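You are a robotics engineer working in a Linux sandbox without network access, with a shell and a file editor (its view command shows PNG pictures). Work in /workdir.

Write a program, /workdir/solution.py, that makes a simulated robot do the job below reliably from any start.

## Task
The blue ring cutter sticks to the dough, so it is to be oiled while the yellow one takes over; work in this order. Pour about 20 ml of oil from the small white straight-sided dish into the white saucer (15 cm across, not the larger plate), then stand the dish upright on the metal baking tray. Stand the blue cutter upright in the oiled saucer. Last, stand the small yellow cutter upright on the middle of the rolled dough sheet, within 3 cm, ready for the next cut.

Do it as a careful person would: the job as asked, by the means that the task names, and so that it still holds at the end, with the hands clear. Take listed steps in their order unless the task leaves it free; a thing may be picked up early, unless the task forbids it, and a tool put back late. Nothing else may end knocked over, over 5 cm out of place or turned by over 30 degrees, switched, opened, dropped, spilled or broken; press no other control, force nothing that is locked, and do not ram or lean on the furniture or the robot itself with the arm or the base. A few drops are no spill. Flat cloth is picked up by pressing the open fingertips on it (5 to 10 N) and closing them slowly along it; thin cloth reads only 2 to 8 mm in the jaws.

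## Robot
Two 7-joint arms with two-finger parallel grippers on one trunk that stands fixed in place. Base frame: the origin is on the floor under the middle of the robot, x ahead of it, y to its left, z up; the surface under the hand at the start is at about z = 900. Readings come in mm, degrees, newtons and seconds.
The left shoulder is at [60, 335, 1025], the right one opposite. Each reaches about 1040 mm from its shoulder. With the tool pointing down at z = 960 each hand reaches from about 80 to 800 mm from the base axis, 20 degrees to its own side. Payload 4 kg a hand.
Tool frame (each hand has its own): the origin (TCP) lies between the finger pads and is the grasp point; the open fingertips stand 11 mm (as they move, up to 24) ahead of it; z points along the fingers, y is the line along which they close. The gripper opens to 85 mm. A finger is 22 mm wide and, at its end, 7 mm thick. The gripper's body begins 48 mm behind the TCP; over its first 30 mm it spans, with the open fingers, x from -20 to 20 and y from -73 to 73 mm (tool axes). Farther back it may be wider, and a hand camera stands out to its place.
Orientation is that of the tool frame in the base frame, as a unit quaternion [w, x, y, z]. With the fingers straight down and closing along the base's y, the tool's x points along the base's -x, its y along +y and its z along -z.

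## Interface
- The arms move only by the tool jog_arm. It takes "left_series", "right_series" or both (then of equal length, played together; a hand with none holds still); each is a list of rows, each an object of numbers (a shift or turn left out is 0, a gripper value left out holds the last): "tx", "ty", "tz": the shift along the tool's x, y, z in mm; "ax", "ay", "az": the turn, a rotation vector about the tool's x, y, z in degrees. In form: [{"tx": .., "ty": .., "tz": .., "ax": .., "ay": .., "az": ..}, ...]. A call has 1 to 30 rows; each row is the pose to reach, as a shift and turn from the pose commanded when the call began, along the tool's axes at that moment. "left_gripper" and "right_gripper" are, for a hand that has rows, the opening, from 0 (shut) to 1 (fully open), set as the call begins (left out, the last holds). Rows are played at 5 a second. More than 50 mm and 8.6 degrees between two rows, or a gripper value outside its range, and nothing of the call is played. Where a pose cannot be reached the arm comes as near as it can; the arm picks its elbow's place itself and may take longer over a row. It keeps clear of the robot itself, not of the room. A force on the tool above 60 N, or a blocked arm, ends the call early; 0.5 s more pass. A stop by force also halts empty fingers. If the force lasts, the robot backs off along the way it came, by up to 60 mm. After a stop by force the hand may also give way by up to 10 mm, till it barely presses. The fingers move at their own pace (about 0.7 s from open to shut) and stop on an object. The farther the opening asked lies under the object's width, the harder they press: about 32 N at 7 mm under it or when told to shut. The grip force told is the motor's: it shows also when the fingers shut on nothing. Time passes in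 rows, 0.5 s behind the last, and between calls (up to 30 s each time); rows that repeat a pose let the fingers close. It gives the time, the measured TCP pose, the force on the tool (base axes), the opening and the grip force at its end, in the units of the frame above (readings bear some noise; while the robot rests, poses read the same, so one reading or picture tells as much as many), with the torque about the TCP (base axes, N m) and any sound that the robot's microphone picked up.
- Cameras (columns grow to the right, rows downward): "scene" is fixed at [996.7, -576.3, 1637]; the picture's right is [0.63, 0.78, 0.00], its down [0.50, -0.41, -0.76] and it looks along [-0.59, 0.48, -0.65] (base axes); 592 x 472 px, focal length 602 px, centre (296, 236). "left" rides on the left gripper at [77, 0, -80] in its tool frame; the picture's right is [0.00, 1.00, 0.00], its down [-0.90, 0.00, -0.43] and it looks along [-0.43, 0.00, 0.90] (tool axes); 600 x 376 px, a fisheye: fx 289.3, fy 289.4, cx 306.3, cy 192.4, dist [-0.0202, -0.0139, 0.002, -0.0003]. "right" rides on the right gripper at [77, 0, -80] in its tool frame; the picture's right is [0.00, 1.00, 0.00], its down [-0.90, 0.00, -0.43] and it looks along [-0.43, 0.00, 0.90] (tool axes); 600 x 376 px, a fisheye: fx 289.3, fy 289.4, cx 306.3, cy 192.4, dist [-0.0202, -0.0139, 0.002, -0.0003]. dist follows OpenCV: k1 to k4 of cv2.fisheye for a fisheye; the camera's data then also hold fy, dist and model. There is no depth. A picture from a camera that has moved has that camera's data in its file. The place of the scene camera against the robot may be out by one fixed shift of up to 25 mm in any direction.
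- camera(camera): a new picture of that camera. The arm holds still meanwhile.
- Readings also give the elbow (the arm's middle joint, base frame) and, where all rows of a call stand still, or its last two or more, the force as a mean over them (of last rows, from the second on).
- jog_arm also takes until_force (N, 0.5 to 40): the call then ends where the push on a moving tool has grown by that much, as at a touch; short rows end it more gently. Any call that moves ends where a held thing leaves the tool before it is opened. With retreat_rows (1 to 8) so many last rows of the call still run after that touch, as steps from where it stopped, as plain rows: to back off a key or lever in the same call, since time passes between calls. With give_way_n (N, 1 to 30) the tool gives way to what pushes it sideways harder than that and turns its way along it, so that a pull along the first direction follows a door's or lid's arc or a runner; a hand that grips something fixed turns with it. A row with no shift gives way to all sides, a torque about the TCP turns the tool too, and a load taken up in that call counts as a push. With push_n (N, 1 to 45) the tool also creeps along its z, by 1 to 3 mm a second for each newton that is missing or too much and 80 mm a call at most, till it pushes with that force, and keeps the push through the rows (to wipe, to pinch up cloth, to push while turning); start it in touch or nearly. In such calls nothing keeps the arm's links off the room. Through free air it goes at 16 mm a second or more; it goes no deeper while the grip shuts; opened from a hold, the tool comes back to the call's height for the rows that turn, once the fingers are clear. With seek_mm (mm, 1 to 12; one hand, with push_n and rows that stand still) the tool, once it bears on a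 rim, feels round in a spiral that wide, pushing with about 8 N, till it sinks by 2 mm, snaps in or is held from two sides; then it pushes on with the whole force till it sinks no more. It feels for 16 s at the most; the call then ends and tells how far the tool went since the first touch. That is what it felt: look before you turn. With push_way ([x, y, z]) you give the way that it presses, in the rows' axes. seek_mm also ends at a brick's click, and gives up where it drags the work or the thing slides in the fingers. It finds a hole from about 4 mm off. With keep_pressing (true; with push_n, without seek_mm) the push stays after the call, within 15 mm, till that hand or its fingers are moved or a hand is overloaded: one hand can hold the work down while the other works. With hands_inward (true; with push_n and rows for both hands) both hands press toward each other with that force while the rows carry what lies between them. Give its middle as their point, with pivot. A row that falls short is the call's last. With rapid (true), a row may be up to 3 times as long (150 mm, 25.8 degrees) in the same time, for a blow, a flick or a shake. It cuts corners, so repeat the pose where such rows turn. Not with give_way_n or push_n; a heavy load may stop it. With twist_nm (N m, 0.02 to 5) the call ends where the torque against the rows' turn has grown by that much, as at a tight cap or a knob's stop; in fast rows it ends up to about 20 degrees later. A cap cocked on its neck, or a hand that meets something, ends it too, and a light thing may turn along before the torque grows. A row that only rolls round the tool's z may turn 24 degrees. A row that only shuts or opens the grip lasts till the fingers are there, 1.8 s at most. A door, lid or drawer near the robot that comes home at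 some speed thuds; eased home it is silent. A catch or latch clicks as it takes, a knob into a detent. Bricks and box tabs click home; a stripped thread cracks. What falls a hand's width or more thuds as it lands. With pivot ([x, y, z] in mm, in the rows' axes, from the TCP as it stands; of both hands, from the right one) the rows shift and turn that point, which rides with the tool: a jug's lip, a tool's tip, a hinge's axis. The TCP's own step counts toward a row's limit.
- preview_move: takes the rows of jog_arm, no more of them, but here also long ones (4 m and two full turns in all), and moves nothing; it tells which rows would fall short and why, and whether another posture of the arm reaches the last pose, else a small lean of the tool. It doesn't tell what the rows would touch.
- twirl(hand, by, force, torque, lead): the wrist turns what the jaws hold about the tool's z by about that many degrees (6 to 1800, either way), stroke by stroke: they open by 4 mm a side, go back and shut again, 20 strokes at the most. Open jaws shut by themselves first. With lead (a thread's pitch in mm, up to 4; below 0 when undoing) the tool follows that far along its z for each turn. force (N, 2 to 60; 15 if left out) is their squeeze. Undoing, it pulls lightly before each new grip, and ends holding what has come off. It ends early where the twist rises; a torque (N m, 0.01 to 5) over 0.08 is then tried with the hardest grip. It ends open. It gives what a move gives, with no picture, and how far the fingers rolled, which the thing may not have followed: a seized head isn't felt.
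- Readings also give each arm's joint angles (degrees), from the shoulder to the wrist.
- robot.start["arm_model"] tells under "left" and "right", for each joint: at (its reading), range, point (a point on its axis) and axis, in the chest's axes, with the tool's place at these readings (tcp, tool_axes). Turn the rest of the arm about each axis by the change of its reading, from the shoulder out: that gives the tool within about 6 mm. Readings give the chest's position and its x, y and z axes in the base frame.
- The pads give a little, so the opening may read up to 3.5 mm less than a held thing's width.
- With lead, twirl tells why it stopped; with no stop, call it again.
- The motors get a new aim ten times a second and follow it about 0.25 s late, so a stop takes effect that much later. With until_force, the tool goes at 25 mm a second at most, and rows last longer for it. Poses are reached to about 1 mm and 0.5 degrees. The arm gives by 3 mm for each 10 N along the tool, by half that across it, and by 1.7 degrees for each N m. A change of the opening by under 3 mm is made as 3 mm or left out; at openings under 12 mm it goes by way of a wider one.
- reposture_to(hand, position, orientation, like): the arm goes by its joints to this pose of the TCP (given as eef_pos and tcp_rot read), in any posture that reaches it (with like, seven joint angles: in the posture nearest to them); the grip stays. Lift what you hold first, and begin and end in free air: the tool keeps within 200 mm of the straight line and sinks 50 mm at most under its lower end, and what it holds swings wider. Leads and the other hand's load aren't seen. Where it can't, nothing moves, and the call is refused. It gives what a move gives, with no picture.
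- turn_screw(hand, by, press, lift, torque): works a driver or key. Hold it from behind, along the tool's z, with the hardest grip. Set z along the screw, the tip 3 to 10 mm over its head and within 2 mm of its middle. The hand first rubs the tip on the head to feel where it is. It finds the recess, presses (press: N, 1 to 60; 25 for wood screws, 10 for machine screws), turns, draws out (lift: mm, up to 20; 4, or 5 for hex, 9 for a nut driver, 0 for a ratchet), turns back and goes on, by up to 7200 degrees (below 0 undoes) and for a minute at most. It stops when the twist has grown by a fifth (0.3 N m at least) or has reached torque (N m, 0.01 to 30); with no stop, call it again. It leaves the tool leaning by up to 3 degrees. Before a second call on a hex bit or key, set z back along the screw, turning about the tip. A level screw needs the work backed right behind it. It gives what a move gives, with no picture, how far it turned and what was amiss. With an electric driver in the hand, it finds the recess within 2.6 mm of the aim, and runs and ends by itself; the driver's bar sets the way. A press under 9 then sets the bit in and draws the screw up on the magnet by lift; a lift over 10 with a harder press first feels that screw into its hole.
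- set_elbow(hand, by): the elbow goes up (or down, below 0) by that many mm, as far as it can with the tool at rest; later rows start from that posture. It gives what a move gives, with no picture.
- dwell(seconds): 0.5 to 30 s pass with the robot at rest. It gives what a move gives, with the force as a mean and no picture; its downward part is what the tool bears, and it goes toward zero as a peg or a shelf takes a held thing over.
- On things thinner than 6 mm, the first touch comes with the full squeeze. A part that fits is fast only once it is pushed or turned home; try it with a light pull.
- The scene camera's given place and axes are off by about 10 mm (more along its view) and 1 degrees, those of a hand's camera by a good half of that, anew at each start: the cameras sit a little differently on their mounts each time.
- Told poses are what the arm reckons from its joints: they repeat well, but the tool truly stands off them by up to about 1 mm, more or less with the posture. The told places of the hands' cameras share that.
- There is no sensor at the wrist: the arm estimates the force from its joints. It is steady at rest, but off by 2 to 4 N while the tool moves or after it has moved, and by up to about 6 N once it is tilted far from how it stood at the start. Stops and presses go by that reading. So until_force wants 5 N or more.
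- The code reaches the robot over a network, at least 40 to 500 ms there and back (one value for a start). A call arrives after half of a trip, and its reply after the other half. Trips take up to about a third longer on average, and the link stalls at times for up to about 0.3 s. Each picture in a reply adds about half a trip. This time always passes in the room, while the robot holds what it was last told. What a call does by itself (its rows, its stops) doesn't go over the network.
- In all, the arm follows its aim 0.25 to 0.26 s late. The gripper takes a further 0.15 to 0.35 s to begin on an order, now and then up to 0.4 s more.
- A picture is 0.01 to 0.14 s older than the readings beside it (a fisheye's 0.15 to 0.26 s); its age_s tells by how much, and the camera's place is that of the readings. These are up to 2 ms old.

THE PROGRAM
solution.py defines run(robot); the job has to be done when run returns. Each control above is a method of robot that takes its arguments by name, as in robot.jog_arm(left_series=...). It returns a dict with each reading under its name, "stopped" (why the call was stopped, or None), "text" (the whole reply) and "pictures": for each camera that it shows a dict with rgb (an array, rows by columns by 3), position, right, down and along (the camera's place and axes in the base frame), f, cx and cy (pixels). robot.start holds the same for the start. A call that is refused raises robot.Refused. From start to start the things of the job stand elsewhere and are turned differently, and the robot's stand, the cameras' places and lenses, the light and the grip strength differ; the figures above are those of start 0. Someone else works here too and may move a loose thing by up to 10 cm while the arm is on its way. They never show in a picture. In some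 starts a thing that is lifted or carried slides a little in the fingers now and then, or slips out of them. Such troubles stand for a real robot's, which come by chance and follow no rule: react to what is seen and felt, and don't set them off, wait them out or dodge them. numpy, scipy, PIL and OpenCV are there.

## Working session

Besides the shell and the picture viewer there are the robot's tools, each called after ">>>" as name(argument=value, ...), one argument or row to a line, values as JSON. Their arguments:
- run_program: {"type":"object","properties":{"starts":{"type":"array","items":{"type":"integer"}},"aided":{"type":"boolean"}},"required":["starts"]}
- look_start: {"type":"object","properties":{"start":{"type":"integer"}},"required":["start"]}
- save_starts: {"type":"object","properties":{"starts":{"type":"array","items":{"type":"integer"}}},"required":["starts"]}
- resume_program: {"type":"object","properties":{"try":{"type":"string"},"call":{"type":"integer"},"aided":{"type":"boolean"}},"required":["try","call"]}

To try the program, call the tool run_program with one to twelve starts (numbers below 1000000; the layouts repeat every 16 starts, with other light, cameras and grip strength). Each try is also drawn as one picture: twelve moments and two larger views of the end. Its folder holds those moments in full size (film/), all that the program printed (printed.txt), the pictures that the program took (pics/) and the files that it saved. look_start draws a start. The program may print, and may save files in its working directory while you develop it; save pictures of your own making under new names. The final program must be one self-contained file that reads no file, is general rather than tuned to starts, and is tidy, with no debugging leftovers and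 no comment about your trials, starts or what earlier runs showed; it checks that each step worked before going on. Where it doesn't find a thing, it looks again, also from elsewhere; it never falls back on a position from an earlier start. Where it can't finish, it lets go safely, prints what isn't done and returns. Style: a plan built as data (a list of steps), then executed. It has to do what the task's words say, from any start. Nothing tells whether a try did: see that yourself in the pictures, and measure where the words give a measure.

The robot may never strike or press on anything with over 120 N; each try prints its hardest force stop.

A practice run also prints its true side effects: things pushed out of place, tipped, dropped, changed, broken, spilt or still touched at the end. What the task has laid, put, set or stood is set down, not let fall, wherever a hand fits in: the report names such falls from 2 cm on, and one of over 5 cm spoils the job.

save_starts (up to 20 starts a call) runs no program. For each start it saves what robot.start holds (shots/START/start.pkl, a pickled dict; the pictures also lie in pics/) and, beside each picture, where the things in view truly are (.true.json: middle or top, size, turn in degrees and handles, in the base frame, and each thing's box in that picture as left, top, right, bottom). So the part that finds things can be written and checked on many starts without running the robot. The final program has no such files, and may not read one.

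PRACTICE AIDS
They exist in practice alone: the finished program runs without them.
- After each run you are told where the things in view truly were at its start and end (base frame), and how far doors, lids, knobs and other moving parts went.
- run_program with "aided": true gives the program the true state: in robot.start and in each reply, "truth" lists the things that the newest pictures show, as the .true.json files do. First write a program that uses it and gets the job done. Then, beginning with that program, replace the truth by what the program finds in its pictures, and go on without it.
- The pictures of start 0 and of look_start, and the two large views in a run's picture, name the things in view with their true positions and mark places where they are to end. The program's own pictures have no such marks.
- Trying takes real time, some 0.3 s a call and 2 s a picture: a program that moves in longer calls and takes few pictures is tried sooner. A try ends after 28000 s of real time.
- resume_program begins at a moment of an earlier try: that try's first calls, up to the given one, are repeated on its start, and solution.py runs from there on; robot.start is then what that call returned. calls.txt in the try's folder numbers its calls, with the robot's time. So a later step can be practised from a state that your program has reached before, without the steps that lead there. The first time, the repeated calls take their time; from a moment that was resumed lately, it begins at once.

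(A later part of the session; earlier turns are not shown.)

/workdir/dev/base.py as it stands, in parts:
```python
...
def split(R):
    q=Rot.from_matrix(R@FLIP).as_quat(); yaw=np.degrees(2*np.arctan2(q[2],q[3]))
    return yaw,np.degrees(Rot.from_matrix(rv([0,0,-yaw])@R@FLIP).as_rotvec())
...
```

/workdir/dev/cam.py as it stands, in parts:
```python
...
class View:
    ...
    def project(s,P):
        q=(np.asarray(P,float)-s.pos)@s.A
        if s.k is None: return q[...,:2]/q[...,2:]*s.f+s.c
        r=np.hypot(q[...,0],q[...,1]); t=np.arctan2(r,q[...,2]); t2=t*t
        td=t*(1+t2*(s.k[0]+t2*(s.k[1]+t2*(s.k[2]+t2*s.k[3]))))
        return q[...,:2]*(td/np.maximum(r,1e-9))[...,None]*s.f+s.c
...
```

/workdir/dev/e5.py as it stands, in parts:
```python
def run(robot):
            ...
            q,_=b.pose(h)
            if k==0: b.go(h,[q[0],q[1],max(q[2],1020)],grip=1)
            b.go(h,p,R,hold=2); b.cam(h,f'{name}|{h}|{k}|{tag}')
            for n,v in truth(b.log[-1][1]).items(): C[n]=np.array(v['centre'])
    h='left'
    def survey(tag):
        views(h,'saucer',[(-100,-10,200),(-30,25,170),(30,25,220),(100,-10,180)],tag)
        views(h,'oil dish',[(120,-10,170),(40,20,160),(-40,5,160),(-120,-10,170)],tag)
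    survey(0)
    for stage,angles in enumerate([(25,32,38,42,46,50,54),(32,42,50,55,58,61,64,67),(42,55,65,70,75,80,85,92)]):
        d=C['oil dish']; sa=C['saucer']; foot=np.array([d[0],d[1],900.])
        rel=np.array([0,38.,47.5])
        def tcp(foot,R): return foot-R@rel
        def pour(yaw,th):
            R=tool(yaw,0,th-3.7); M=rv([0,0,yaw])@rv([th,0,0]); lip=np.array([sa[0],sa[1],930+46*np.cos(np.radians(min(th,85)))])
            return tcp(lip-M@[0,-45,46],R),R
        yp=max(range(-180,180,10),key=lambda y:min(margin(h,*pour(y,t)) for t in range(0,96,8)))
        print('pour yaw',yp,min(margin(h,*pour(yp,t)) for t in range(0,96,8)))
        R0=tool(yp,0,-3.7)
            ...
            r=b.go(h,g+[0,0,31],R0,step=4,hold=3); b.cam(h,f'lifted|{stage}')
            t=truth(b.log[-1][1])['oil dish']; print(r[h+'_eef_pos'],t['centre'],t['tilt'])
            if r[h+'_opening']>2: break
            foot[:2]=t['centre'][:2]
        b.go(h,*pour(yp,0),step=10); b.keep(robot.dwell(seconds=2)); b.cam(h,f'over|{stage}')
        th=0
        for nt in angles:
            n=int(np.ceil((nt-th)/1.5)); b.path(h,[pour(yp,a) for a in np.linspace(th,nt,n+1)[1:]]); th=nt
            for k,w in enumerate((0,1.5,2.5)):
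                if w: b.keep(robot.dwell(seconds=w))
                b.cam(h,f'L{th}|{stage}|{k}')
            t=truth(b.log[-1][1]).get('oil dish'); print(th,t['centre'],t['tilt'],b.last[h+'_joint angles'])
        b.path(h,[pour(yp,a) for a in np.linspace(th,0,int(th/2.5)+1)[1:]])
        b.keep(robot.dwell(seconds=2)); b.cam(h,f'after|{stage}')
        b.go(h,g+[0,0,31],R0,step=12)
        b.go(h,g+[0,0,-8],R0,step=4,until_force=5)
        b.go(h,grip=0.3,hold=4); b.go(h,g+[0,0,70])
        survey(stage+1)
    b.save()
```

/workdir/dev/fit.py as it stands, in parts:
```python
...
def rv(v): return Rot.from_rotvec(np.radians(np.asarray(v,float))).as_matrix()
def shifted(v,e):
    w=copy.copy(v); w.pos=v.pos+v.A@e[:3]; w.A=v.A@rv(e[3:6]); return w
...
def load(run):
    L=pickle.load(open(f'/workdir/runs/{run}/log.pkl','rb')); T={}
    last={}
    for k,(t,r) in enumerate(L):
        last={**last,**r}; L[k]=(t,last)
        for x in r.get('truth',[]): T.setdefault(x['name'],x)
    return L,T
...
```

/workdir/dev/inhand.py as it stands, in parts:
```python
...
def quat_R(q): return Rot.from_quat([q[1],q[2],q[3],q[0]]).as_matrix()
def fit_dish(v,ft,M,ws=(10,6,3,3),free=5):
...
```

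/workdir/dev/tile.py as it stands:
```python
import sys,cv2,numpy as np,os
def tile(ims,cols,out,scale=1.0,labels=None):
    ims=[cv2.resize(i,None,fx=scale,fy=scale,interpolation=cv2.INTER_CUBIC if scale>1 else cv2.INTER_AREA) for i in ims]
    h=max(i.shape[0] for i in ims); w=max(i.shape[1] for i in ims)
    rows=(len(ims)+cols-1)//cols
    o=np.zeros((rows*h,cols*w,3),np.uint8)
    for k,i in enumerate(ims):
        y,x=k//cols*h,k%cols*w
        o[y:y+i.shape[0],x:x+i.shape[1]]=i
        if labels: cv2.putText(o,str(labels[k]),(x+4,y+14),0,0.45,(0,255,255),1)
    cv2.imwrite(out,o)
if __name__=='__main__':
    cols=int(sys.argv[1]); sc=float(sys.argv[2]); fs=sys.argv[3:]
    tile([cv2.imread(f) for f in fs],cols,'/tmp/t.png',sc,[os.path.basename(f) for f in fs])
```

View /tmp/t.png

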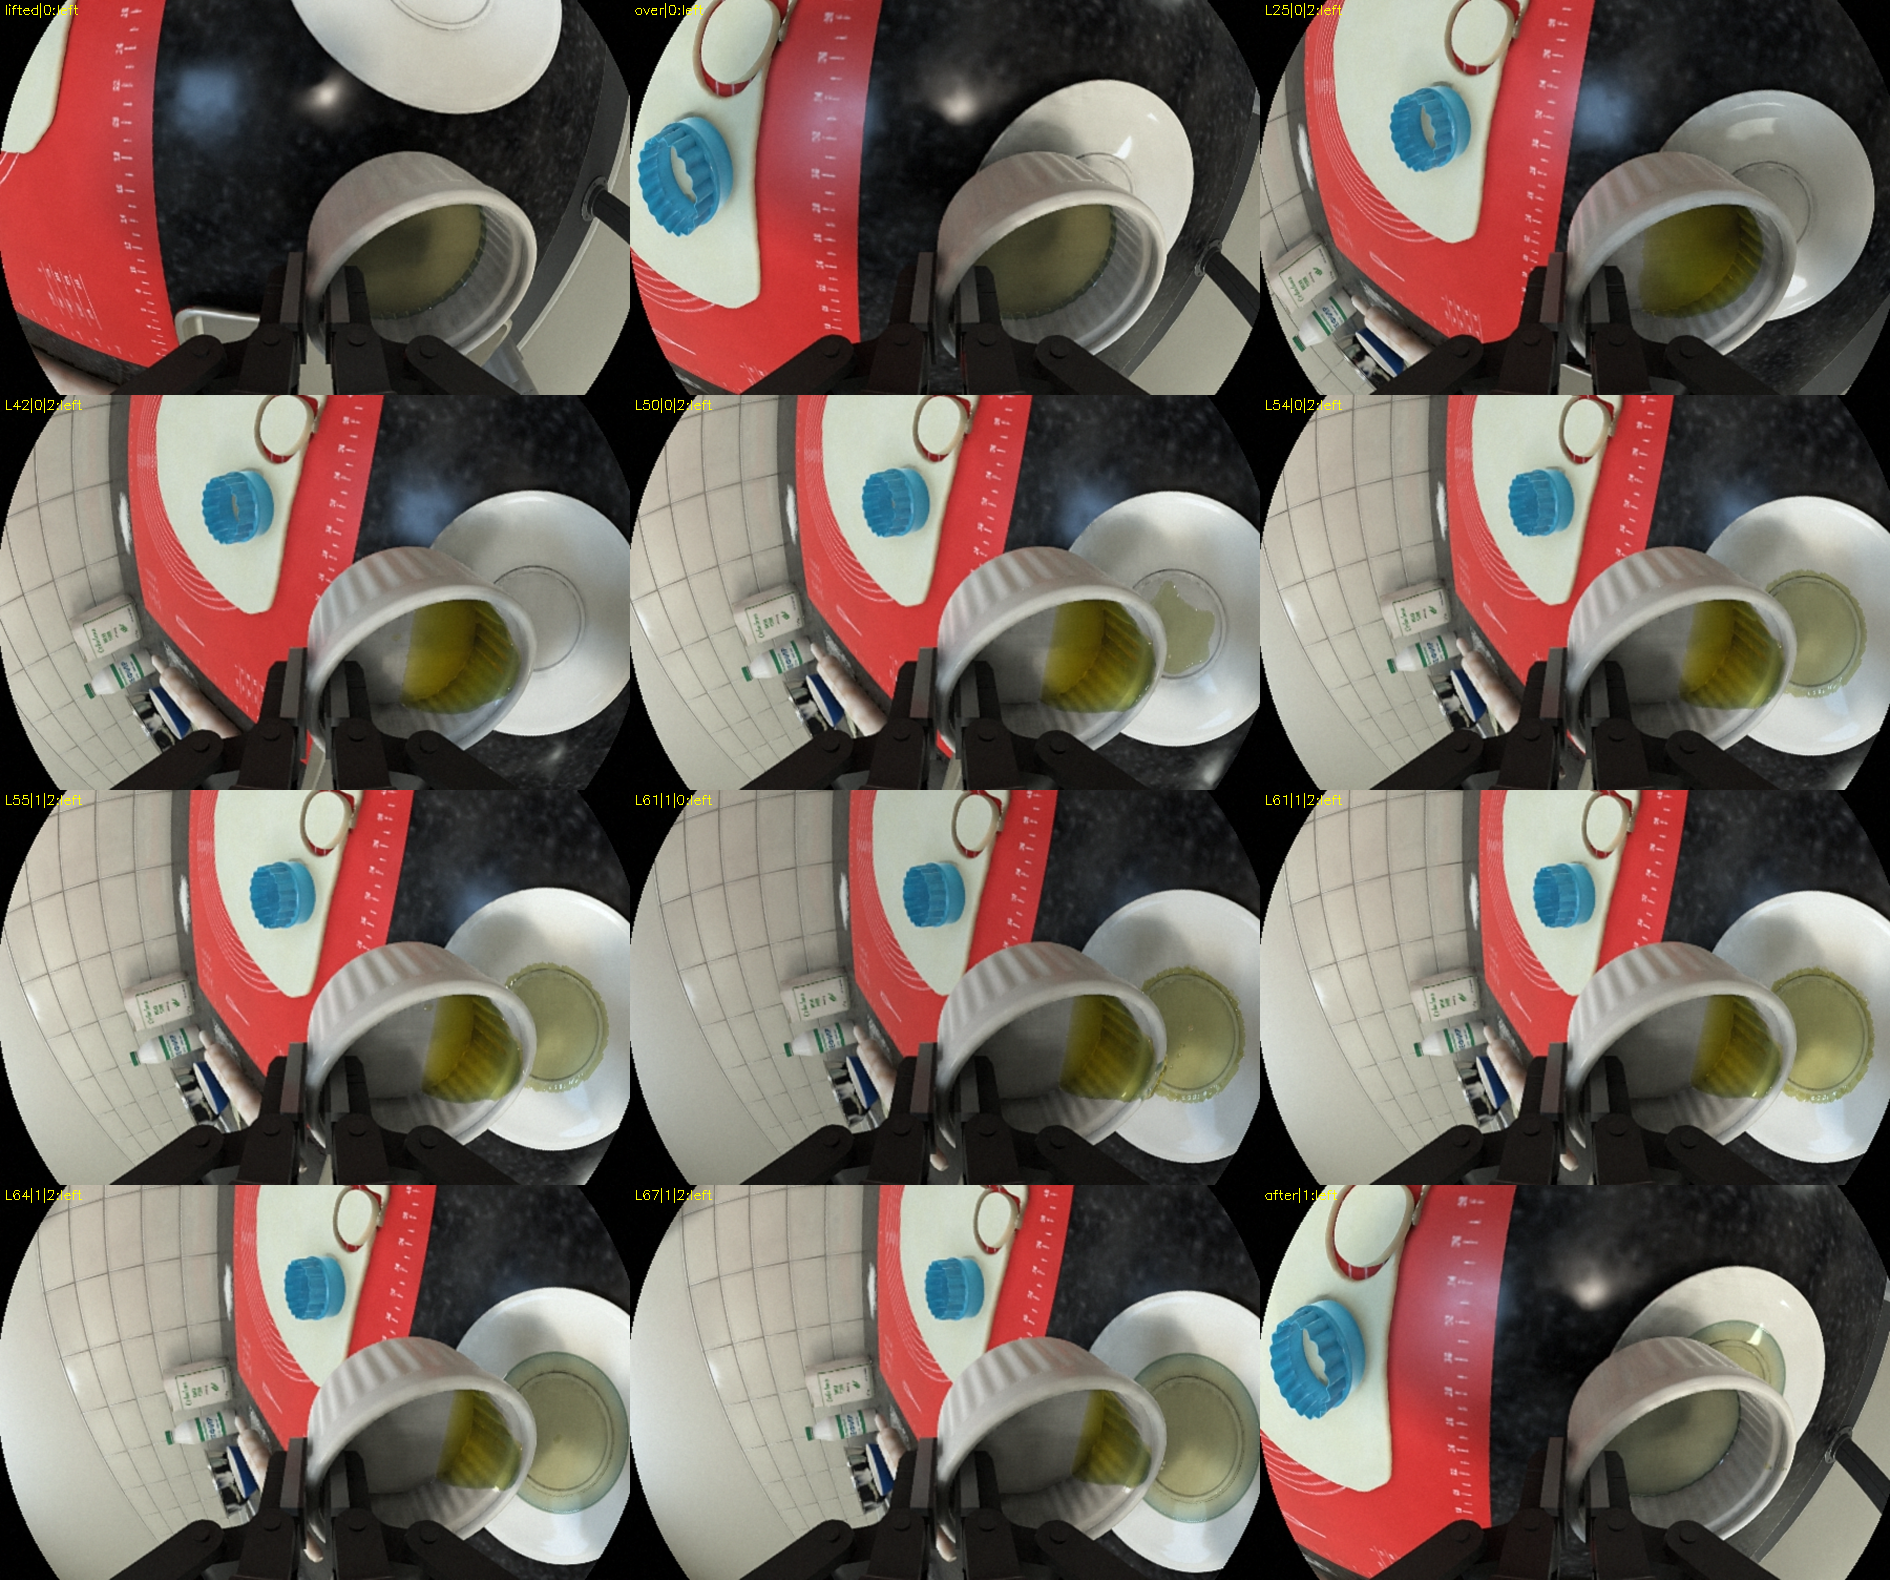

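```bash
cd /workdir/dev; cat > tilt.py <<'E'
from inhand import *
from tile import tile
import sys
def vol(level,up,z0=7.4,r0=38.1):
    z=np.linspace(z0,45,400); z=(z[1:]+z[:-1])/2; r=np.where(z>35.5,40,r0)
    s=np.clip((level-z*up[2])/max(np.hypot(*up[:2]),1e-3)/r,-1,1)
    return (r*r*(np.pi-np.arccos(s)+s*np.sqrt(1-s*s))).sum()*(45-z0)/399/1000
def frames(run,h='left'):
    L,T=load(run); cam=pickle.load(open(f'cam_{run}.pkl','rb')); out=[]
    for t,r in L:
        if h in r['pictures'] and (t.split('|')[0] in('closed','lifted','over','after') or t[:1]=='L'):
            v=shifted(View(r['pictures'][h]),cam); p=np.array(r[h+'_eef_pos']); R=quat_R(r[h+'_tcp_rot'])
            if t.startswith('closed'): rel=(np.array([0,38,46.]),rv([3.7,0,0])@np.diag([1.,-1,-1]))
            f,M,rms,n=fit_dish(v,p+R@rel[0],R@rel[1]); rel=(R.T@(f-p),R.T@M)
            tr={x['name']:x for x in r['truth']}.get('oil dish')
            out.append((t,v,f,M,tr,rel,rms))
    return out
if __name__=='__main__':
  for run in ('007_start5','007_start7'):
    F=frames(run); pickle.dump(F,open(f'F_{run}.pkl','wb'))
    for t,v,f,M,tr,rel,rms in F:
        if t[-2:] in('|0','|1') and t[0]=='L': continue
        print(t,np.round(f+23*M[:,2]-tr['centre'],1),'tilt',np.round(np.degrees(np.arccos(M[2,2])),1),tr['tilt'],'rel',np.round(rel[0],1),np.round(np.degrees(rel[1][:2,2]),1),round(rms,2))
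E
python3 tilt.py
```

```text
closed|0 [ 0.2 -1.6  0.8] tilt 0.1 0 rel [ 1.3 38.4 45.8] [0.2 3.6] 0.23
lifted|0 [ 0.  -1.6  0.6] tilt 0.3 0 rel [ 1.3 38.6 45.9] [0.1 3.7] 0.25
over|0 [-0.2 -1.3  0.9] tilt 0.4 0 rel [ 1.5 38.7 46. ] [0.1 3.6] 0.25
L25|0|2 [-0.4 -1.9  0.4] tilt 24.7 25 rel [ 1.5 38.9 45.9] [0.1 3.3] 0.24
L32|0|2 [ 0.3 -2.   0.6] tilt 31.5 32 rel [ 1.5 38.8 45.8] [0.1 3.3] 0.23
L38|0|2 [ 0.  -1.2  0.9] tilt 37.8 38 rel [ 1.6 38.8 45.9] [0.1 3.2] 0.23
L42|0|2 [ 0.  -1.2  0.7] tilt 41.7 42 rel [ 1.6 39.1 46.2] [0.  3.2] 0.22
L46|0|2 [-0.1 -1.4  0.7] tilt 45.7 46 rel [ 1.2 38.8 45.7] [0.1 3.4] 0.24
L50|0|2 [-0. -2.  1.] tilt 49.4 50 rel [ 1.7 38.6 46. ] [0.1 3.3] 0.28
L54|0|2 [ 0.1 -1.6  0.7] tilt 53.7 54 rel [ 1.5 39.  45.9] [0.1 3.3] 0.24
after|0 [ 0.7 -1.8  0.8] tilt 0.2 0 rel [ 1.5 38.5 45.9] [0.1 3.5] 0.24
closed|1 [ 0.6 -1.2  0.6] tilt 0.1 0 rel [ 1.1 38.3 46.3] [0.3 3.7] 0.21
lifted|1 [-0.  -1.6  0.7] tilt 0.1 0 rel [ 1.2 38.6 46.2] [0.2 3.7] 0.25
over|1 [ 0.  -2.1  0.7] tilt 0.3 1 rel [ 1.3 38.6 46. ] [0.2 3.6] 0.24
L32|1|2 [ 0.  -1.6  0.7] tilt 31.7 32 rel [ 1.4 38.8 46.1] [0.1 3.3] 0.23
L42|1|2 [-0.2 -1.3  1. ] tilt 41.6 42 rel [ 1.1 39.  45.8] [0.1 3.3] 0.22
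L50|1|2 [-0.8 -0.9  0.8] tilt 49.7 50 rel [ 1.  39.  46.2] [0.2 3.3] 0.21
L55|1|2 [-0.6 -2.1  0. ] tilt 54.4 54 rel [ 1.3 38.6 45.8] [0.2 3.3] 0.24
L58|1|2 [-0.1 -1.4  0.1] tilt 57.9 58 rel [ 1.  38.7 45.9] [0.3 3.4] 0.24
L61|1|2 [-0.3 -1.1  0.8] tilt 60.6 61 rel [ 1.3 38.7 46.2] [0.3 3.4] 0.24
L64|1|2 [-0.5 -1.1  0.6] tilt 63.7 64 rel [ 0.8 38.8 46. ] [0.4 3.4] 0.24
L67|1|2 [-0.6 -1.5  0.6] tilt 66.6 67 rel [ 1.2 38.5 46. ] [0.3 3.5] 0.25
after|1 [ 0.7 -1.4  0.8] tilt 0.2 0 rel [ 1.3 38.8 46. ] [0.2 3.5] 0.28
closed|2 [-0.4 -1.9  0.5] tilt 0.1 0 rel [ 1.5 38.6 45.7] [-0.1  3.6] 0.24
lifted|2 [ 0.4 -1.5  0.2] tilt 0.6 1 rel [ 1.5 38.4 46.8] [-0.2  3.5] 0.27
over|2 [ 0.4 -1.6  0.9] tilt 0.3 0 rel [ 1.4 38.7 47. ] [-0.2  3.6] 0.27
L42|2|2 [-0.1 -1.5  0.1] tilt 41.9 42 rel [ 1.5 39.1 46.7] [-0.2  3.4] 0.21
L55|2|2 [-0.6 -1.7  0.9] tilt 54.7 55 rel [ 1.2 38.4 47.1] [-0.1  3.5] 0.23
L65|2|2 [-0.6 -1.6  0.3] tilt 64.6 65 rel [ 1.1 39.1 46.8] [-0.   3.5] 0.24
L70|2|2 [-0.8 -1.7  0.3] tilt 68.9 70 rel [ 1.2 39.4 47. ] [-0.1  2.3] 0.3
L75|2|2 [-0.7 -1.9  0.2] tilt 74.8 75 rel [ 1.4 38.9 46.9] [-0.1  3.5] 0.24
L80|2|2 [-0.9 -1.3  0.4] tilt 78.3 80 rel [ 1.1 39.3 47. ] [0.  2.1] 0.29
L85|2|2 [-0.4 -1.7  0.4] tilt 83.4 85 rel [ 1.  39.2 47. ] [-0.  2.] 0.32
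L92|2|2 [ 0.1 -1.3  0.5] tilt 90.1 92 rel [ 1.4 39.  47. ] [-0.3  1.7] 0.3
after|2 [ 0.6 -2.1  0.2] tilt 0.3 0 rel [ 1.2 38.4 47.4] [-0.   3.7] 0.28
closed|0 [-1.6 -0.3  0.8] tilt 0.5 0 rel [-1.5 40.4 45.7] [-0.1  3.3] 0.21
lifted|0 [-1.6 -0.6  1. ] tilt 0.5 0 rel [-1.2 40.6 45.3] [-0.1  3.2] 0.24
over|0 [-2.2 -0.4  0.7] tilt 0.4 0 rel [-1.6 40.4 45.5] [-0.1  3.2] 0.22
L25|0|2 [-1.8 -0.9  0.7] tilt 24.5 25 rel [-1.4 40.7 44.9] [-0.3  2.9] 0.24
L32|0|2 [-2.1 -0.7  1.1] tilt 30.5 31 rel [-1.4 40.6 44.6] [-0.2  2.9] 0.22
L38|0|2 [-2.5 -1.4  0.9] tilt 37.7 38 rel [-1.5 40.6 44.4] [-0.2  3. ] 0.24
L42|0|2 [-2.8 -1.1  0.7] tilt 41.2 42 rel [-1.5 40.7 44.4] [-0.1  2.9] 0.24
L46|0|2 [-2.7 -0.2  0.2] tilt 45.3 46 rel [-1.9 40.2 44.7] [-0.1  3. ] 0.27
L50|0|2 [-2.5 -0.7  0.2] tilt 49.2 50 rel [-1.5 40.1 44.5] [-0.2  3. ] 0.26
L54|0|2 [-2.1 -0.8  0.6] tilt 53.3 54 rel [-1.6 40.3 44.1] [-0.2  2.8] 0.25
after|0 [-2.  -0.9  0.7] tilt 0.8 0 rel [-1.2 40.8 45.4] [-0.1  3. ] 0.24
closed|1 [-1.9 -0.4  0.7] tilt 0.5 0 rel [-1.6 40.3 45.2] [0.1 3.2] 0.23
lifted|1 [-1.8 -1.   1.3] tilt 0.7 1 rel [-1.3 40.7 45.2] [0.1 3.1] 0.25
over|1 [-1.7 -0.4  1.1] tilt 0.7 0 rel [-1.5 40.6 45.2] [0.1 3.1] 0.23
L32|1|2 [-1.9 -0.8  0.2] tilt 31.2 32 rel [-1.4 40.5 44.5] [-0.   2.8] 0.23
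L42|1|2 [-2.7 -0.9 -0.1] tilt 41.1 42 rel [-2.  40.6 44.1] [0.  2.9] 0.22
L50|1|2 [-2.7 -1.  -0. ] tilt 49.4 50 rel [-1.6 40.3 44.1] [-0.  3.] 0.21
L55|1|2 [-2.7 -0.8  0.7] tilt 54.3 55 rel [-1.7 40.  44.1] [0. 3.] 0.23
L58|1|2 [-2.6 -0.7 -0.1] tilt 57.2 58 rel [-1.5 40.3 44.1] [-0.   2.9] 0.24
L61|1|2 [-3.3 -0.9 -0.1] tilt 60.4 61 rel [-1.6 40.2 43.6] [0.1 2.9] 0.22
L64|1|2 [-2.7 -1.1 -0.1] tilt 62.8 63 rel [-1.4 40.  43.6] [-0.1  2.9] 0.23
L67|1|2 [-3.  -1.5 -0.2] tilt 66.4 67 rel [-1.4 40.1 43.6] [-0.   2.7] 0.23
after|1 [-1.6 -1.   0.9] tilt 0.9 0 rel [-1.5 40.9 44.9] [0.1 2.8] 0.24
closed|2 [-1.8 -0.7  1. ] tilt 0.5 0 rel [-1.3 40.5 45.1] [-0.1  3.1] 0.22
lifted|2 [-1.5 -0.8  1.2] tilt 0.8 0 rel [-1.  40.5 45.7] [-0.3  3.1] 0.25
over|2 [-1.5 -0.5  1. ] tilt 0.7 0 rel [-1.6 40.7 45.3] [-0.1  3.1] 0.24
L42|2|2 [-2.6 -1.2  0.6] tilt 41.4 42 rel [-1.2 40.3 44.4] [-0.2  3. ] 0.24
L55|2|2 [-2.8 -0.5  0. ] tilt 54.4 55 rel [-1.6 40.1 43.8] [-0.2  3.1] 0.21
L65|2|2 [-2.6 -1.2  0.4] tilt 64.5 65 rel [-1.1 39.7 43.8] [-0.2  2.9] 0.21
L70|2|2 [-2.4 -1.4 -0.2] tilt 69.0 70 rel [-1.2 39.7 43.8] [-0.2  3. ] 0.21
L75|2|2 [-2.8 -0.6  0.1] tilt 74.4 75 rel [-1.5 39.6 43.5] [-0.2  3. ] 0.2
L80|2|2 [-3.  -1.5  0.6] tilt 79.5 80 rel [-1.3 39.4 43.3] [-0.2  3. ] 0.22
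L85|2|2 [-3.1 -1.4  0.2] tilt 84.0 85 rel [-1.3 39.3 43.2] [-0.3  2.9] 0.26
L92|2|2 [-5.7 -3.   1.4] tilt 92.8 92 rel [-1.4 36.8 40. ] [1.3 4.3] 0.4
after|2 [-2.2 -0.8  1. ] tilt 0.8 0 rel [-1.2 40.7 45.4] [-0.2  2.9] 0.24
```

```bash
cd /workdir/dev; cat > prof.py <<'E'
from tilt import *
import matplotlib; matplotlib.use('Agg'); import matplotlib.pyplot as plt
def strip(v,f,M,z=7.4):
    up=M[2]; e=-np.r_[up[:2],0]; e/=np.linalg.norm(e); n=np.cross([0,0,1],e)
    s=np.arange(-38,38.01,.25); t=np.arange(-38,38.01,.5)
    P=s[None,:,None]*e+t[:,None,None]*n+[0,0,z]
    o=M.T@(v.pos-f); q=P+(o-P)*((45-z)/(o[2]-z))
    ok=(np.hypot(q[...,0],q[...,1])<38.5)&(np.hypot(P[...,0],P[...,1])<36)
    uv=v.project(P@M.T+f).astype(np.float32)
    im=cv2.remap(v.rgb.astype(np.float32),uv[...,0],uv[...,1],cv2.INTER_LINEAR)
    return s,t,im,ok
if __name__=='__main__':
  fig,ax=plt.subplots(2,2,figsize=(18,12)); ims=[]
  for k,run in enumerate(('007_start5','007_start7')):
    F=pickle.load(open(f'F_{run}.pkl','rb'))
    for t,v,f,M,tr,rel,rms in F:
        if t[0]=='L' and t[-1]=='2' and t.split('|')[1]!='2':
            s,tt,im,ok=strip(v,f,M); x=im+3
            ch=np.log((x[...,0]+x[...,1])/2/x[...,2]); ch[~ok]=np.nan
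            ax[k,int(t.split('|')[1])].plot(s,np.nanmedian(ch,0),label=t)
            if t in ('L25|0|2','L42|0|2','L54|0|2','L64|1|2'): ims.append(np.clip(im[...,::-1]*2*np.where(ok,1,.6)[...,None],0,255).astype(np.uint8).repeat(2,0))
    for a in ax[k]: a.legend(); a.grid()
  plt.tight_layout(); plt.savefig('/tmp/p.png',dpi=80); tile(ims,4,'/tmp/t.png',1.3)
E
python3 prof.py 2>&1 | grep -v Warn | tail -3
```

```text
    import matplotlib; matplotlib.use('Agg'); import matplotlib.pyplot as plt
    ^^^^^^^^^^^^^^^^^
ModuleNotFoundError: No module named 'matplotlib'
```

View /tmp/t.png

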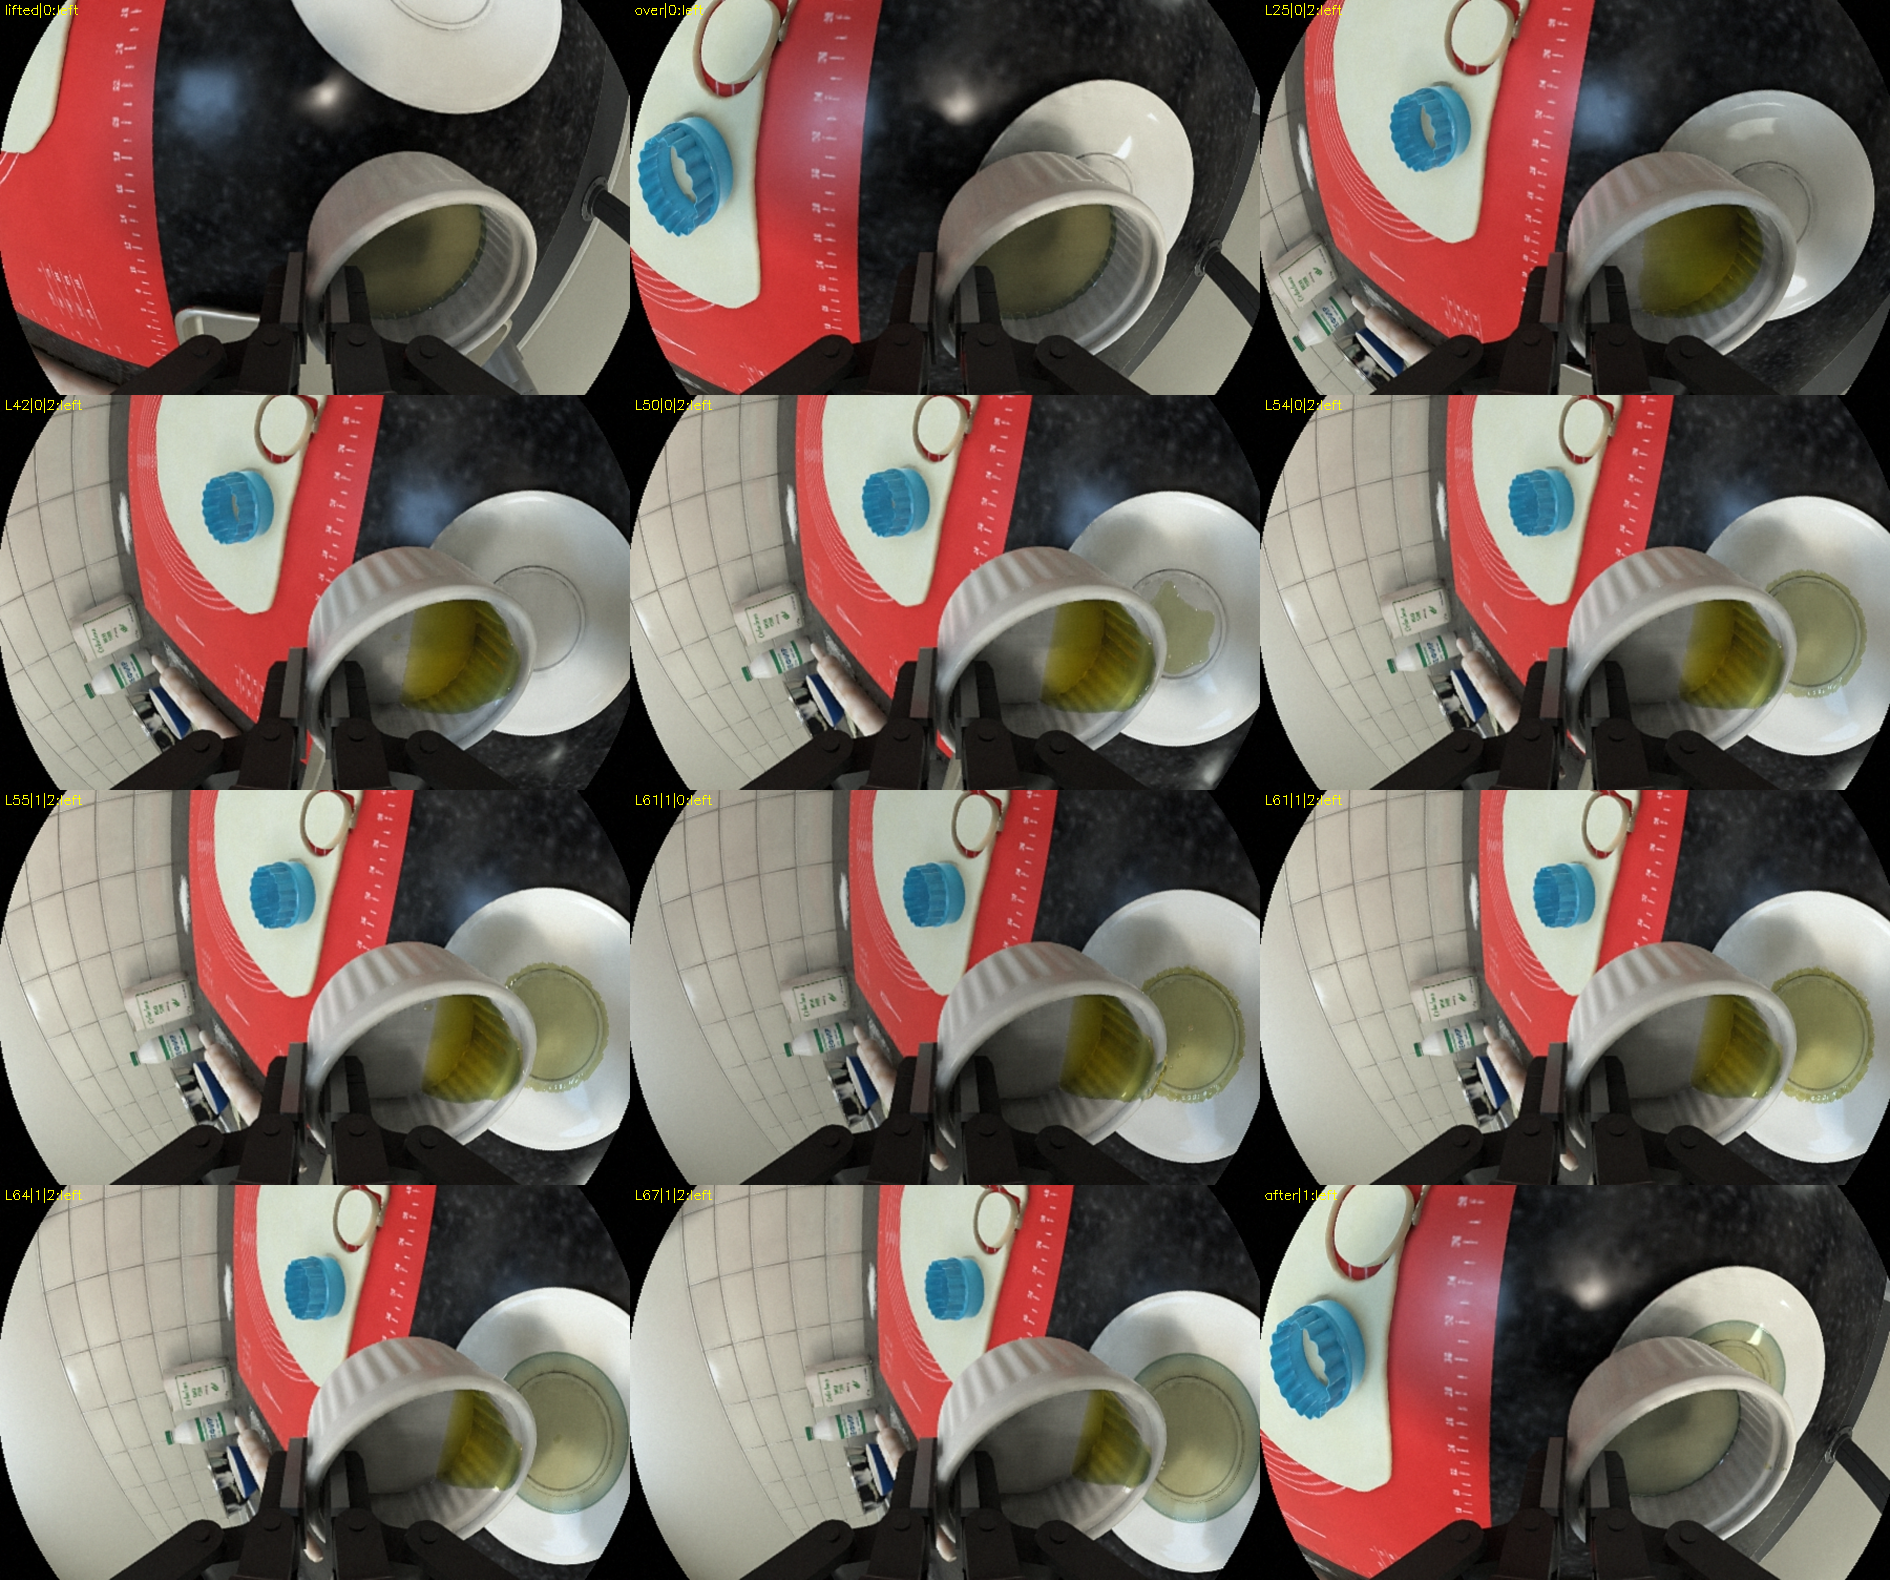

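View /tmp/p.png

```text
The path /tmp/p.png does not exist. Please provide a valid path.
```

```bash
cd /workdir/dev; cat > plot.py <<'E'
import cv2,numpy as np
def plot(curves,xr,yr,W=700,H=380,gx=10,gy=.5):
    im=np.full((H,W,3),255,np.uint8); X=lambda x:(np.asarray(x)-xr[0])/(xr[1]-xr[0])*W; Y=lambda y:H-(np.asarray(y)-yr[0])/(yr[1]-yr[0])*H
    for x in np.arange(np.ceil(xr[0]/gx)*gx,xr[1],gx): cv2.line(im,(int(X(x)),0),(int(X(x)),H),(220,)*3); cv2.putText(im,f'{x:g}',(int(X(x))+2,H-4),0,.35,(0,0,0))
    for y in np.arange(np.ceil(yr[0]/gy)*gy,yr[1],gy): cv2.line(im,(0,int(Y(y))),(W,int(Y(y))),(220,)*3); cv2.putText(im,f'{y:.3g}',(2,int(Y(y))-2),0,.35,(0,0,0))
    for k,(x,y,l) in enumerate(curves):
        c=tuple(int(a) for a in cv2.cvtColor(np.uint8([[[k*180//len(curves),255,190]]]),cv2.COLOR_HSV2BGR)[0,0]); ok=np.isfinite(y)
        cv2.polylines(im,[np.c_[X(x),Y(np.nan_to_num(y))][ok].astype(np.int32)],False,c,1,cv2.LINE_AA); cv2.putText(im,str(l),(40,14+12*k),0,.4,c)
    return im
E
python3 - <<'E'
s=open('prof.py').read()
s=s.replace("import matplotlib; matplotlib.use('Agg'); import matplotlib.pyplot as plt","from plot import plot\nimport warnings; warnings.simplefilter('ignore')")
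s=s.replace("fig,ax=plt.subplots(2,2,figsize=(18,12)); ims=[]","ax=[[],[],[],[]]; ims=[]")
s=s.replace("ax[k,int(t.split('|')[1])].plot(s,np.nanmedian(ch,0),label=t)","ax[2*k+int(t.split('|')[1])].append((s,np.nanmedian(ch,0),t))")
s=s.replace("    for a in ax[k]: a.legend(); a.grid()\n","")
s=s.replace("plt.tight_layout(); plt.savefig('/tmp/p.png',dpi=80);","tile([plot(a,(-35,38),(-.3,3)) for a in ax],2,'/tmp/p.png');")
open('prof.py','w').write(s)
E
python3 prof.py
```

```text
(no output)
```

View /tmp/t.png

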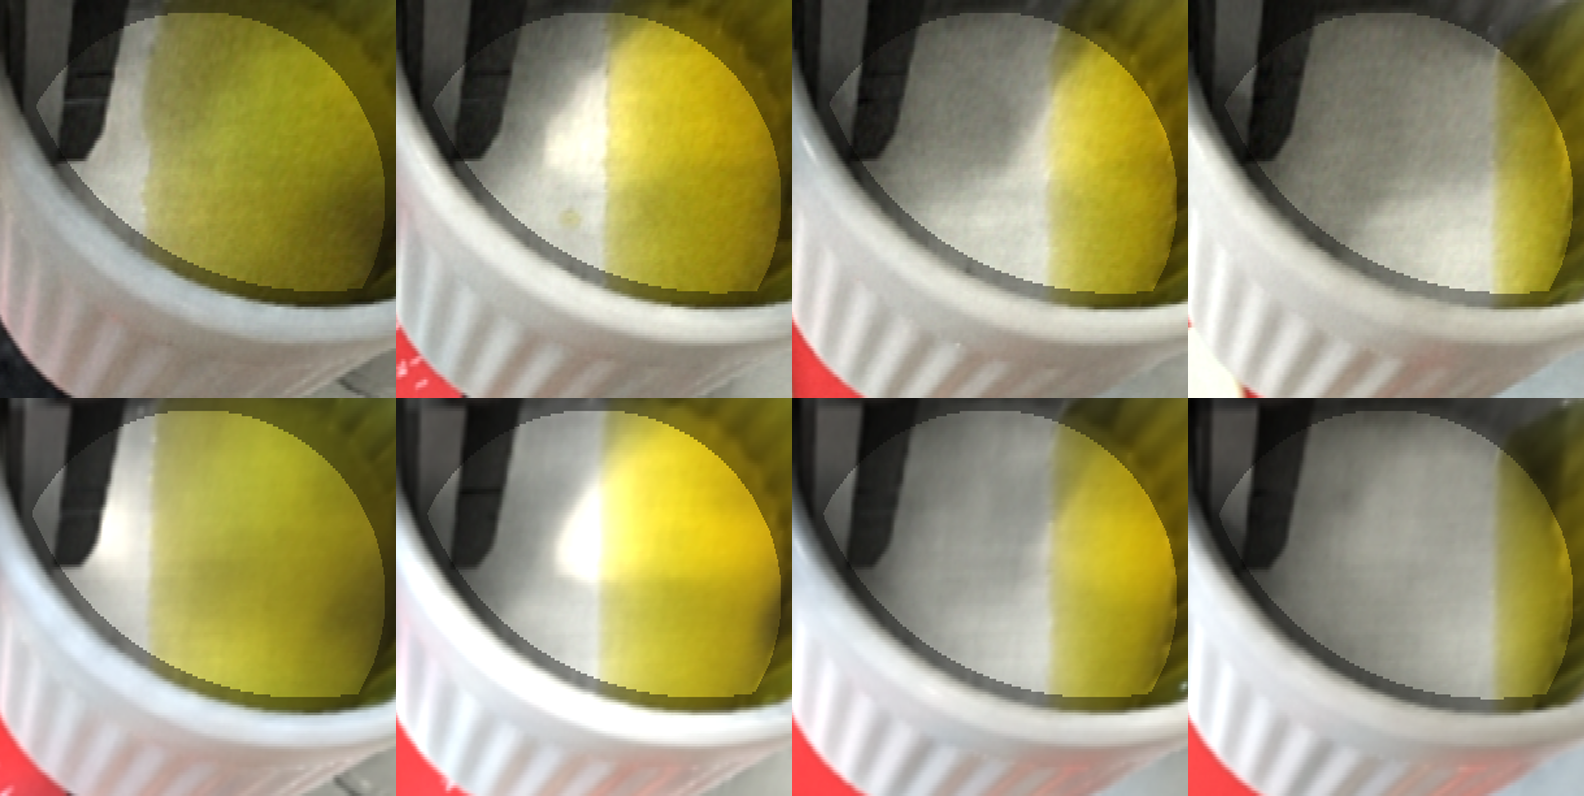

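View /tmp/p.png

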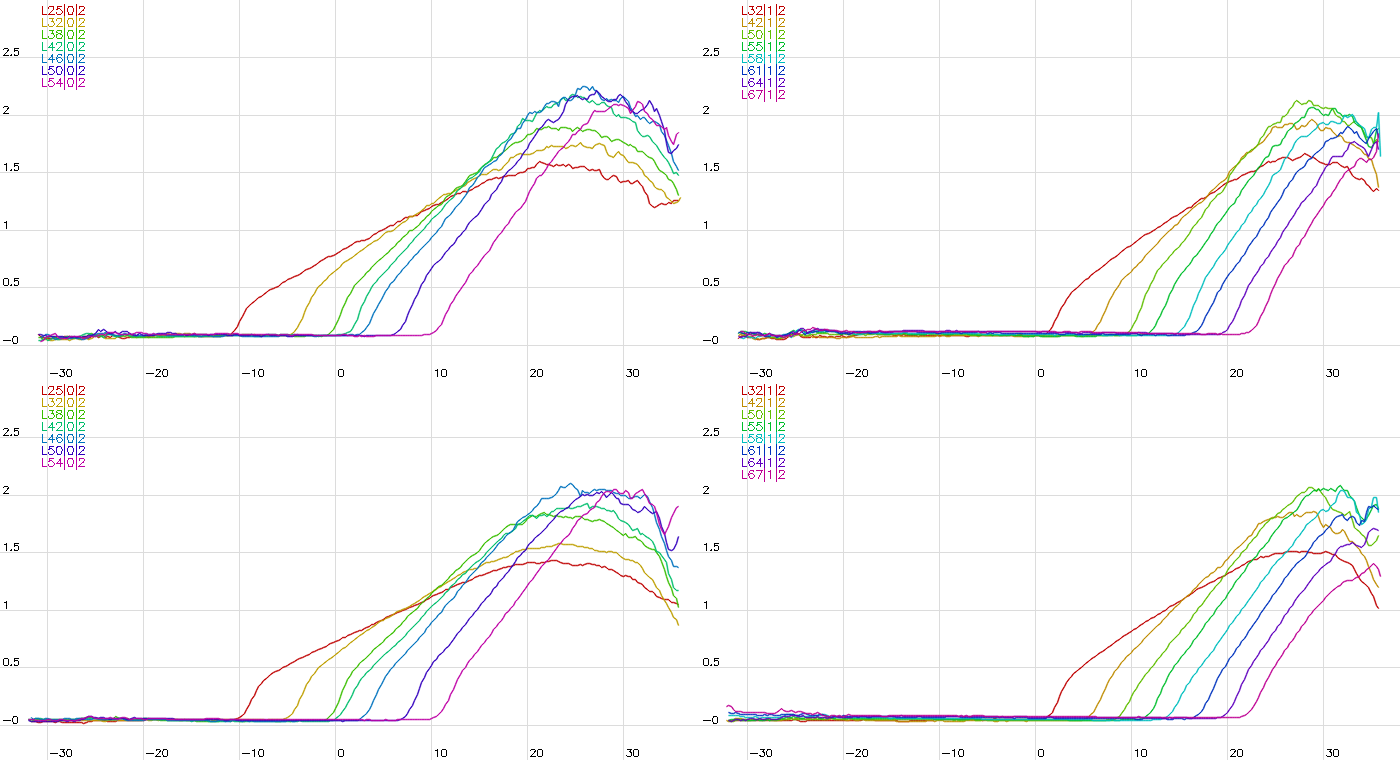

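```bash
cd /workdir/dev; cat > vols.py <<'E'
from prof import *
def edge(v,f,M,z=7.4,rise=.12):
    s,tt,im,ok=strip(v,f,M,z); x=im+3
    ch=np.log((x[...,0]+x[...,1])/2/x[...,2]); ch[~ok]=np.nan
    p=np.nanmedian(ch,0); base=np.nanpercentile(p[s>-22],10); k=np.nanargmax(np.where(s>-22,p,-1))
    j=np.flatnonzero(p[:k]<base+rise)
    if not len(j): return np.nan
    j=j[-1]; return s[j]+.25*(base+rise-p[j])/(p[j+1]-p[j])
for run in ('007_start5','007_start7'):
    F=pickle.load(open(f'F_{run}.pkl','rb')); row=[]
    for t,v,f,M,tr,rel,rms in F:
        if t[0]=='L':
            e=edge(v,f,M); sn=np.hypot(*M[2,:2]); lev=7.4*M[2,2]-e*sn; row.append(vol(lev,M[2]))
            if t[-1]=='2': print(t,'tilt %.1f'%np.degrees(np.arccos(M[2,2])),'edge %.1f'%e,np.round(row,1),'over lip %.2f'%(lev-(45.5*M[2,2]-41*sn))); row=[]
E
python3 vols.py
```

```text
L25|0|2 tilt 24.7 edge -10.0 [29.6 29.2 29.3] over lip -13.25
L32|0|2 tilt 31.5 edge -3.7 [28.1 28.  28. ] over lip -9.14
L38|0|2 tilt 37.8 edge 0.1 [28.1 28.4 28.4] over lip -5.09
L42|0|2 tilt 41.7 edge 2.1 [30.7 28.9 28.9] over lip -2.62
L46|0|2 tilt 45.7 edge 3.6 [29.4 30.5 30.5] over lip 0.17
L50|0|2 tilt 49.4 edge 7.2 [27.5 26.7 26.7] over lip 0.87
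L54|0|2 tilt 53.7 edge 11.1 [24.1 22.8 22.6] over lip 1.48
L32|1|2 tilt 31.7 edge 2.0 [20.7 20.  20.1] over lip -11.89
L42|1|2 tilt 41.6 edge 6.7 [20.7 20.8 20.8] over lip -5.68
L50|1|2 tilt 49.7 edge 10.4 [23.  20.7 20.7] over lip -1.28
L55|1|2 tilt 54.4 edge 12.7 [21.  20.1 20.1] over lip 0.82
L58|1|2 tilt 57.9 edge 15.8 [20.1 17.  16.8] over lip 1.10
L61|1|2 tilt 60.6 edge 17.5 [17.3 15.4 15.4] over lip 1.72
L64|1|2 tilt 63.7 edge 20.6 [13.5 11.9 11.9] over lip 1.38
L67|1|2 tilt 66.6 edge 23.3 [10.7  9.8  9. ] over lip 1.13
L42|2|2 tilt 41.9 edge 16.8 [7.6 8.2 8.2] over lip -12.19
L55|2|2 tilt 54.7 edge 20.1 [8.1 8.6 8.6] over lip -4.98
L65|2|2 tilt 64.6 edge 22.3 [9.5 9.6 9.6] over lip 0.52
L70|2|2 tilt 68.9 edge 24.8 [8.5 8.  7.9] over lip 1.41
L75|2|2 tilt 74.8 edge 28.1 [7.4 5.7 5.7] over lip 2.46
L80|2|2 tilt 78.3 edge 30.6 [5.4 3.8 3.8] over lip 2.45
L85|2|2 tilt 83.4 edge 33.9 [3.9 1.9 1.8] over lip 2.66
L92|2|2 tilt 90.1 edge -11.7 [  0.5  79.3 121.6] over lip 52.80
L25|0|2 tilt 24.5 edge -9.1 [28.3 27.7 27.6] over lip -13.91
L32|0|2 tilt 30.5 edge -4.0 [27.9 27.5 27.5] over lip -9.95
L38|0|2 tilt 37.7 edge 0.0 [29.5 28.6 28.5] over lip -5.07
L42|0|2 tilt 41.2 edge 1.0 [28.1 30.6 30.6] over lip -2.34
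L46|0|2 tilt 45.3 edge 3.7 [31.6 30.  29.9] over lip -0.22
L50|0|2 tilt 49.2 edge 7.9 [28.4 25.  25. ] over lip 0.14
L54|0|2 tilt 53.3 edge 11.4 [23.4 20.9 21.7] over lip 0.99
L32|1|2 tilt 31.2 edge 2.1 [19.5 19.6 19.6] over lip -12.45
L42|1|2 tilt 41.1 edge 6.3 [20.9 20.9 20.9] over lip -5.97
L50|1|2 tilt 49.4 edge 9.5 [22.3 21.9 22.2] over lip -0.82
L55|1|2 tilt 54.3 edge 12.4 [21.2 20.6 20.6] over lip 0.98
L58|1|2 tilt 57.2 edge 14.6 [19.2 18.6 18.6] over lip 1.54
L61|1|2 tilt 60.4 edge 17.7 [16.6 15.  15. ] over lip 1.44
L64|1|2 tilt 62.8 edge 20.6 [13.9 11.6 11.3] over lip 0.69
L67|1|2 tilt 66.4 edge 22.9 [10.8  9.6  9.5] over lip 1.29
L42|2|2 tilt 41.4 edge 16.8 [8.3 8.1 8.1] over lip -12.55
L55|2|2 tilt 54.4 edge 20.0 [9.2 8.5 8.5] over lip -5.15
L65|2|2 tilt 64.5 edge 22.9 [8.4 8.7 8.7] over lip -0.06
L70|2|2 tilt 69.0 edge 24.3 [9.3 8.9 8.7] over lip 1.96
L75|2|2 tilt 74.4 edge 28.2 [7.1 5.7 5.3] over lip 2.04
L80|2|2 tilt 79.5 edge 30.9 [4.7 3.9 3.9] over lip 3.03
L85|2|2 tilt 84.0 edge 33.6 [3.4 2.4 2.3] over lip 3.39
L92|2|2 tilt 92.8 edge -24.2 [109.3 152.9 155.3] over lip 66.95
```

```bash
cd /workdir; python3 - <<'E'
s=open('dev/e5.py').read()
s=s.replace("enumerate([(25,32,38,42,46,50,54),(32,42,50,55,58,61,64,67),(42,55,65,70,75,80,85,92)])","enumerate([(25,32,38,42,50,56,61,64,67)])")
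s=s.replace("d=C['oil dish']; sa=C['saucer'];","d=C['oil dish']; sa=d+[90,0,0];")
s=s.replace("enumerate((0,1.5,2.5))","enumerate((0,2.5))").replace("        survey(stage+1)\n","")
s=s.replace("    survey(0)\n","").replace("print(th,t['centre'],t['tilt'],b.last[h+'_joint angles'])","")
open('dev/e6.py','w').write(s)
E
cat dev/base.py dev/e6.py > solution.py
```

```text
(no output)
```

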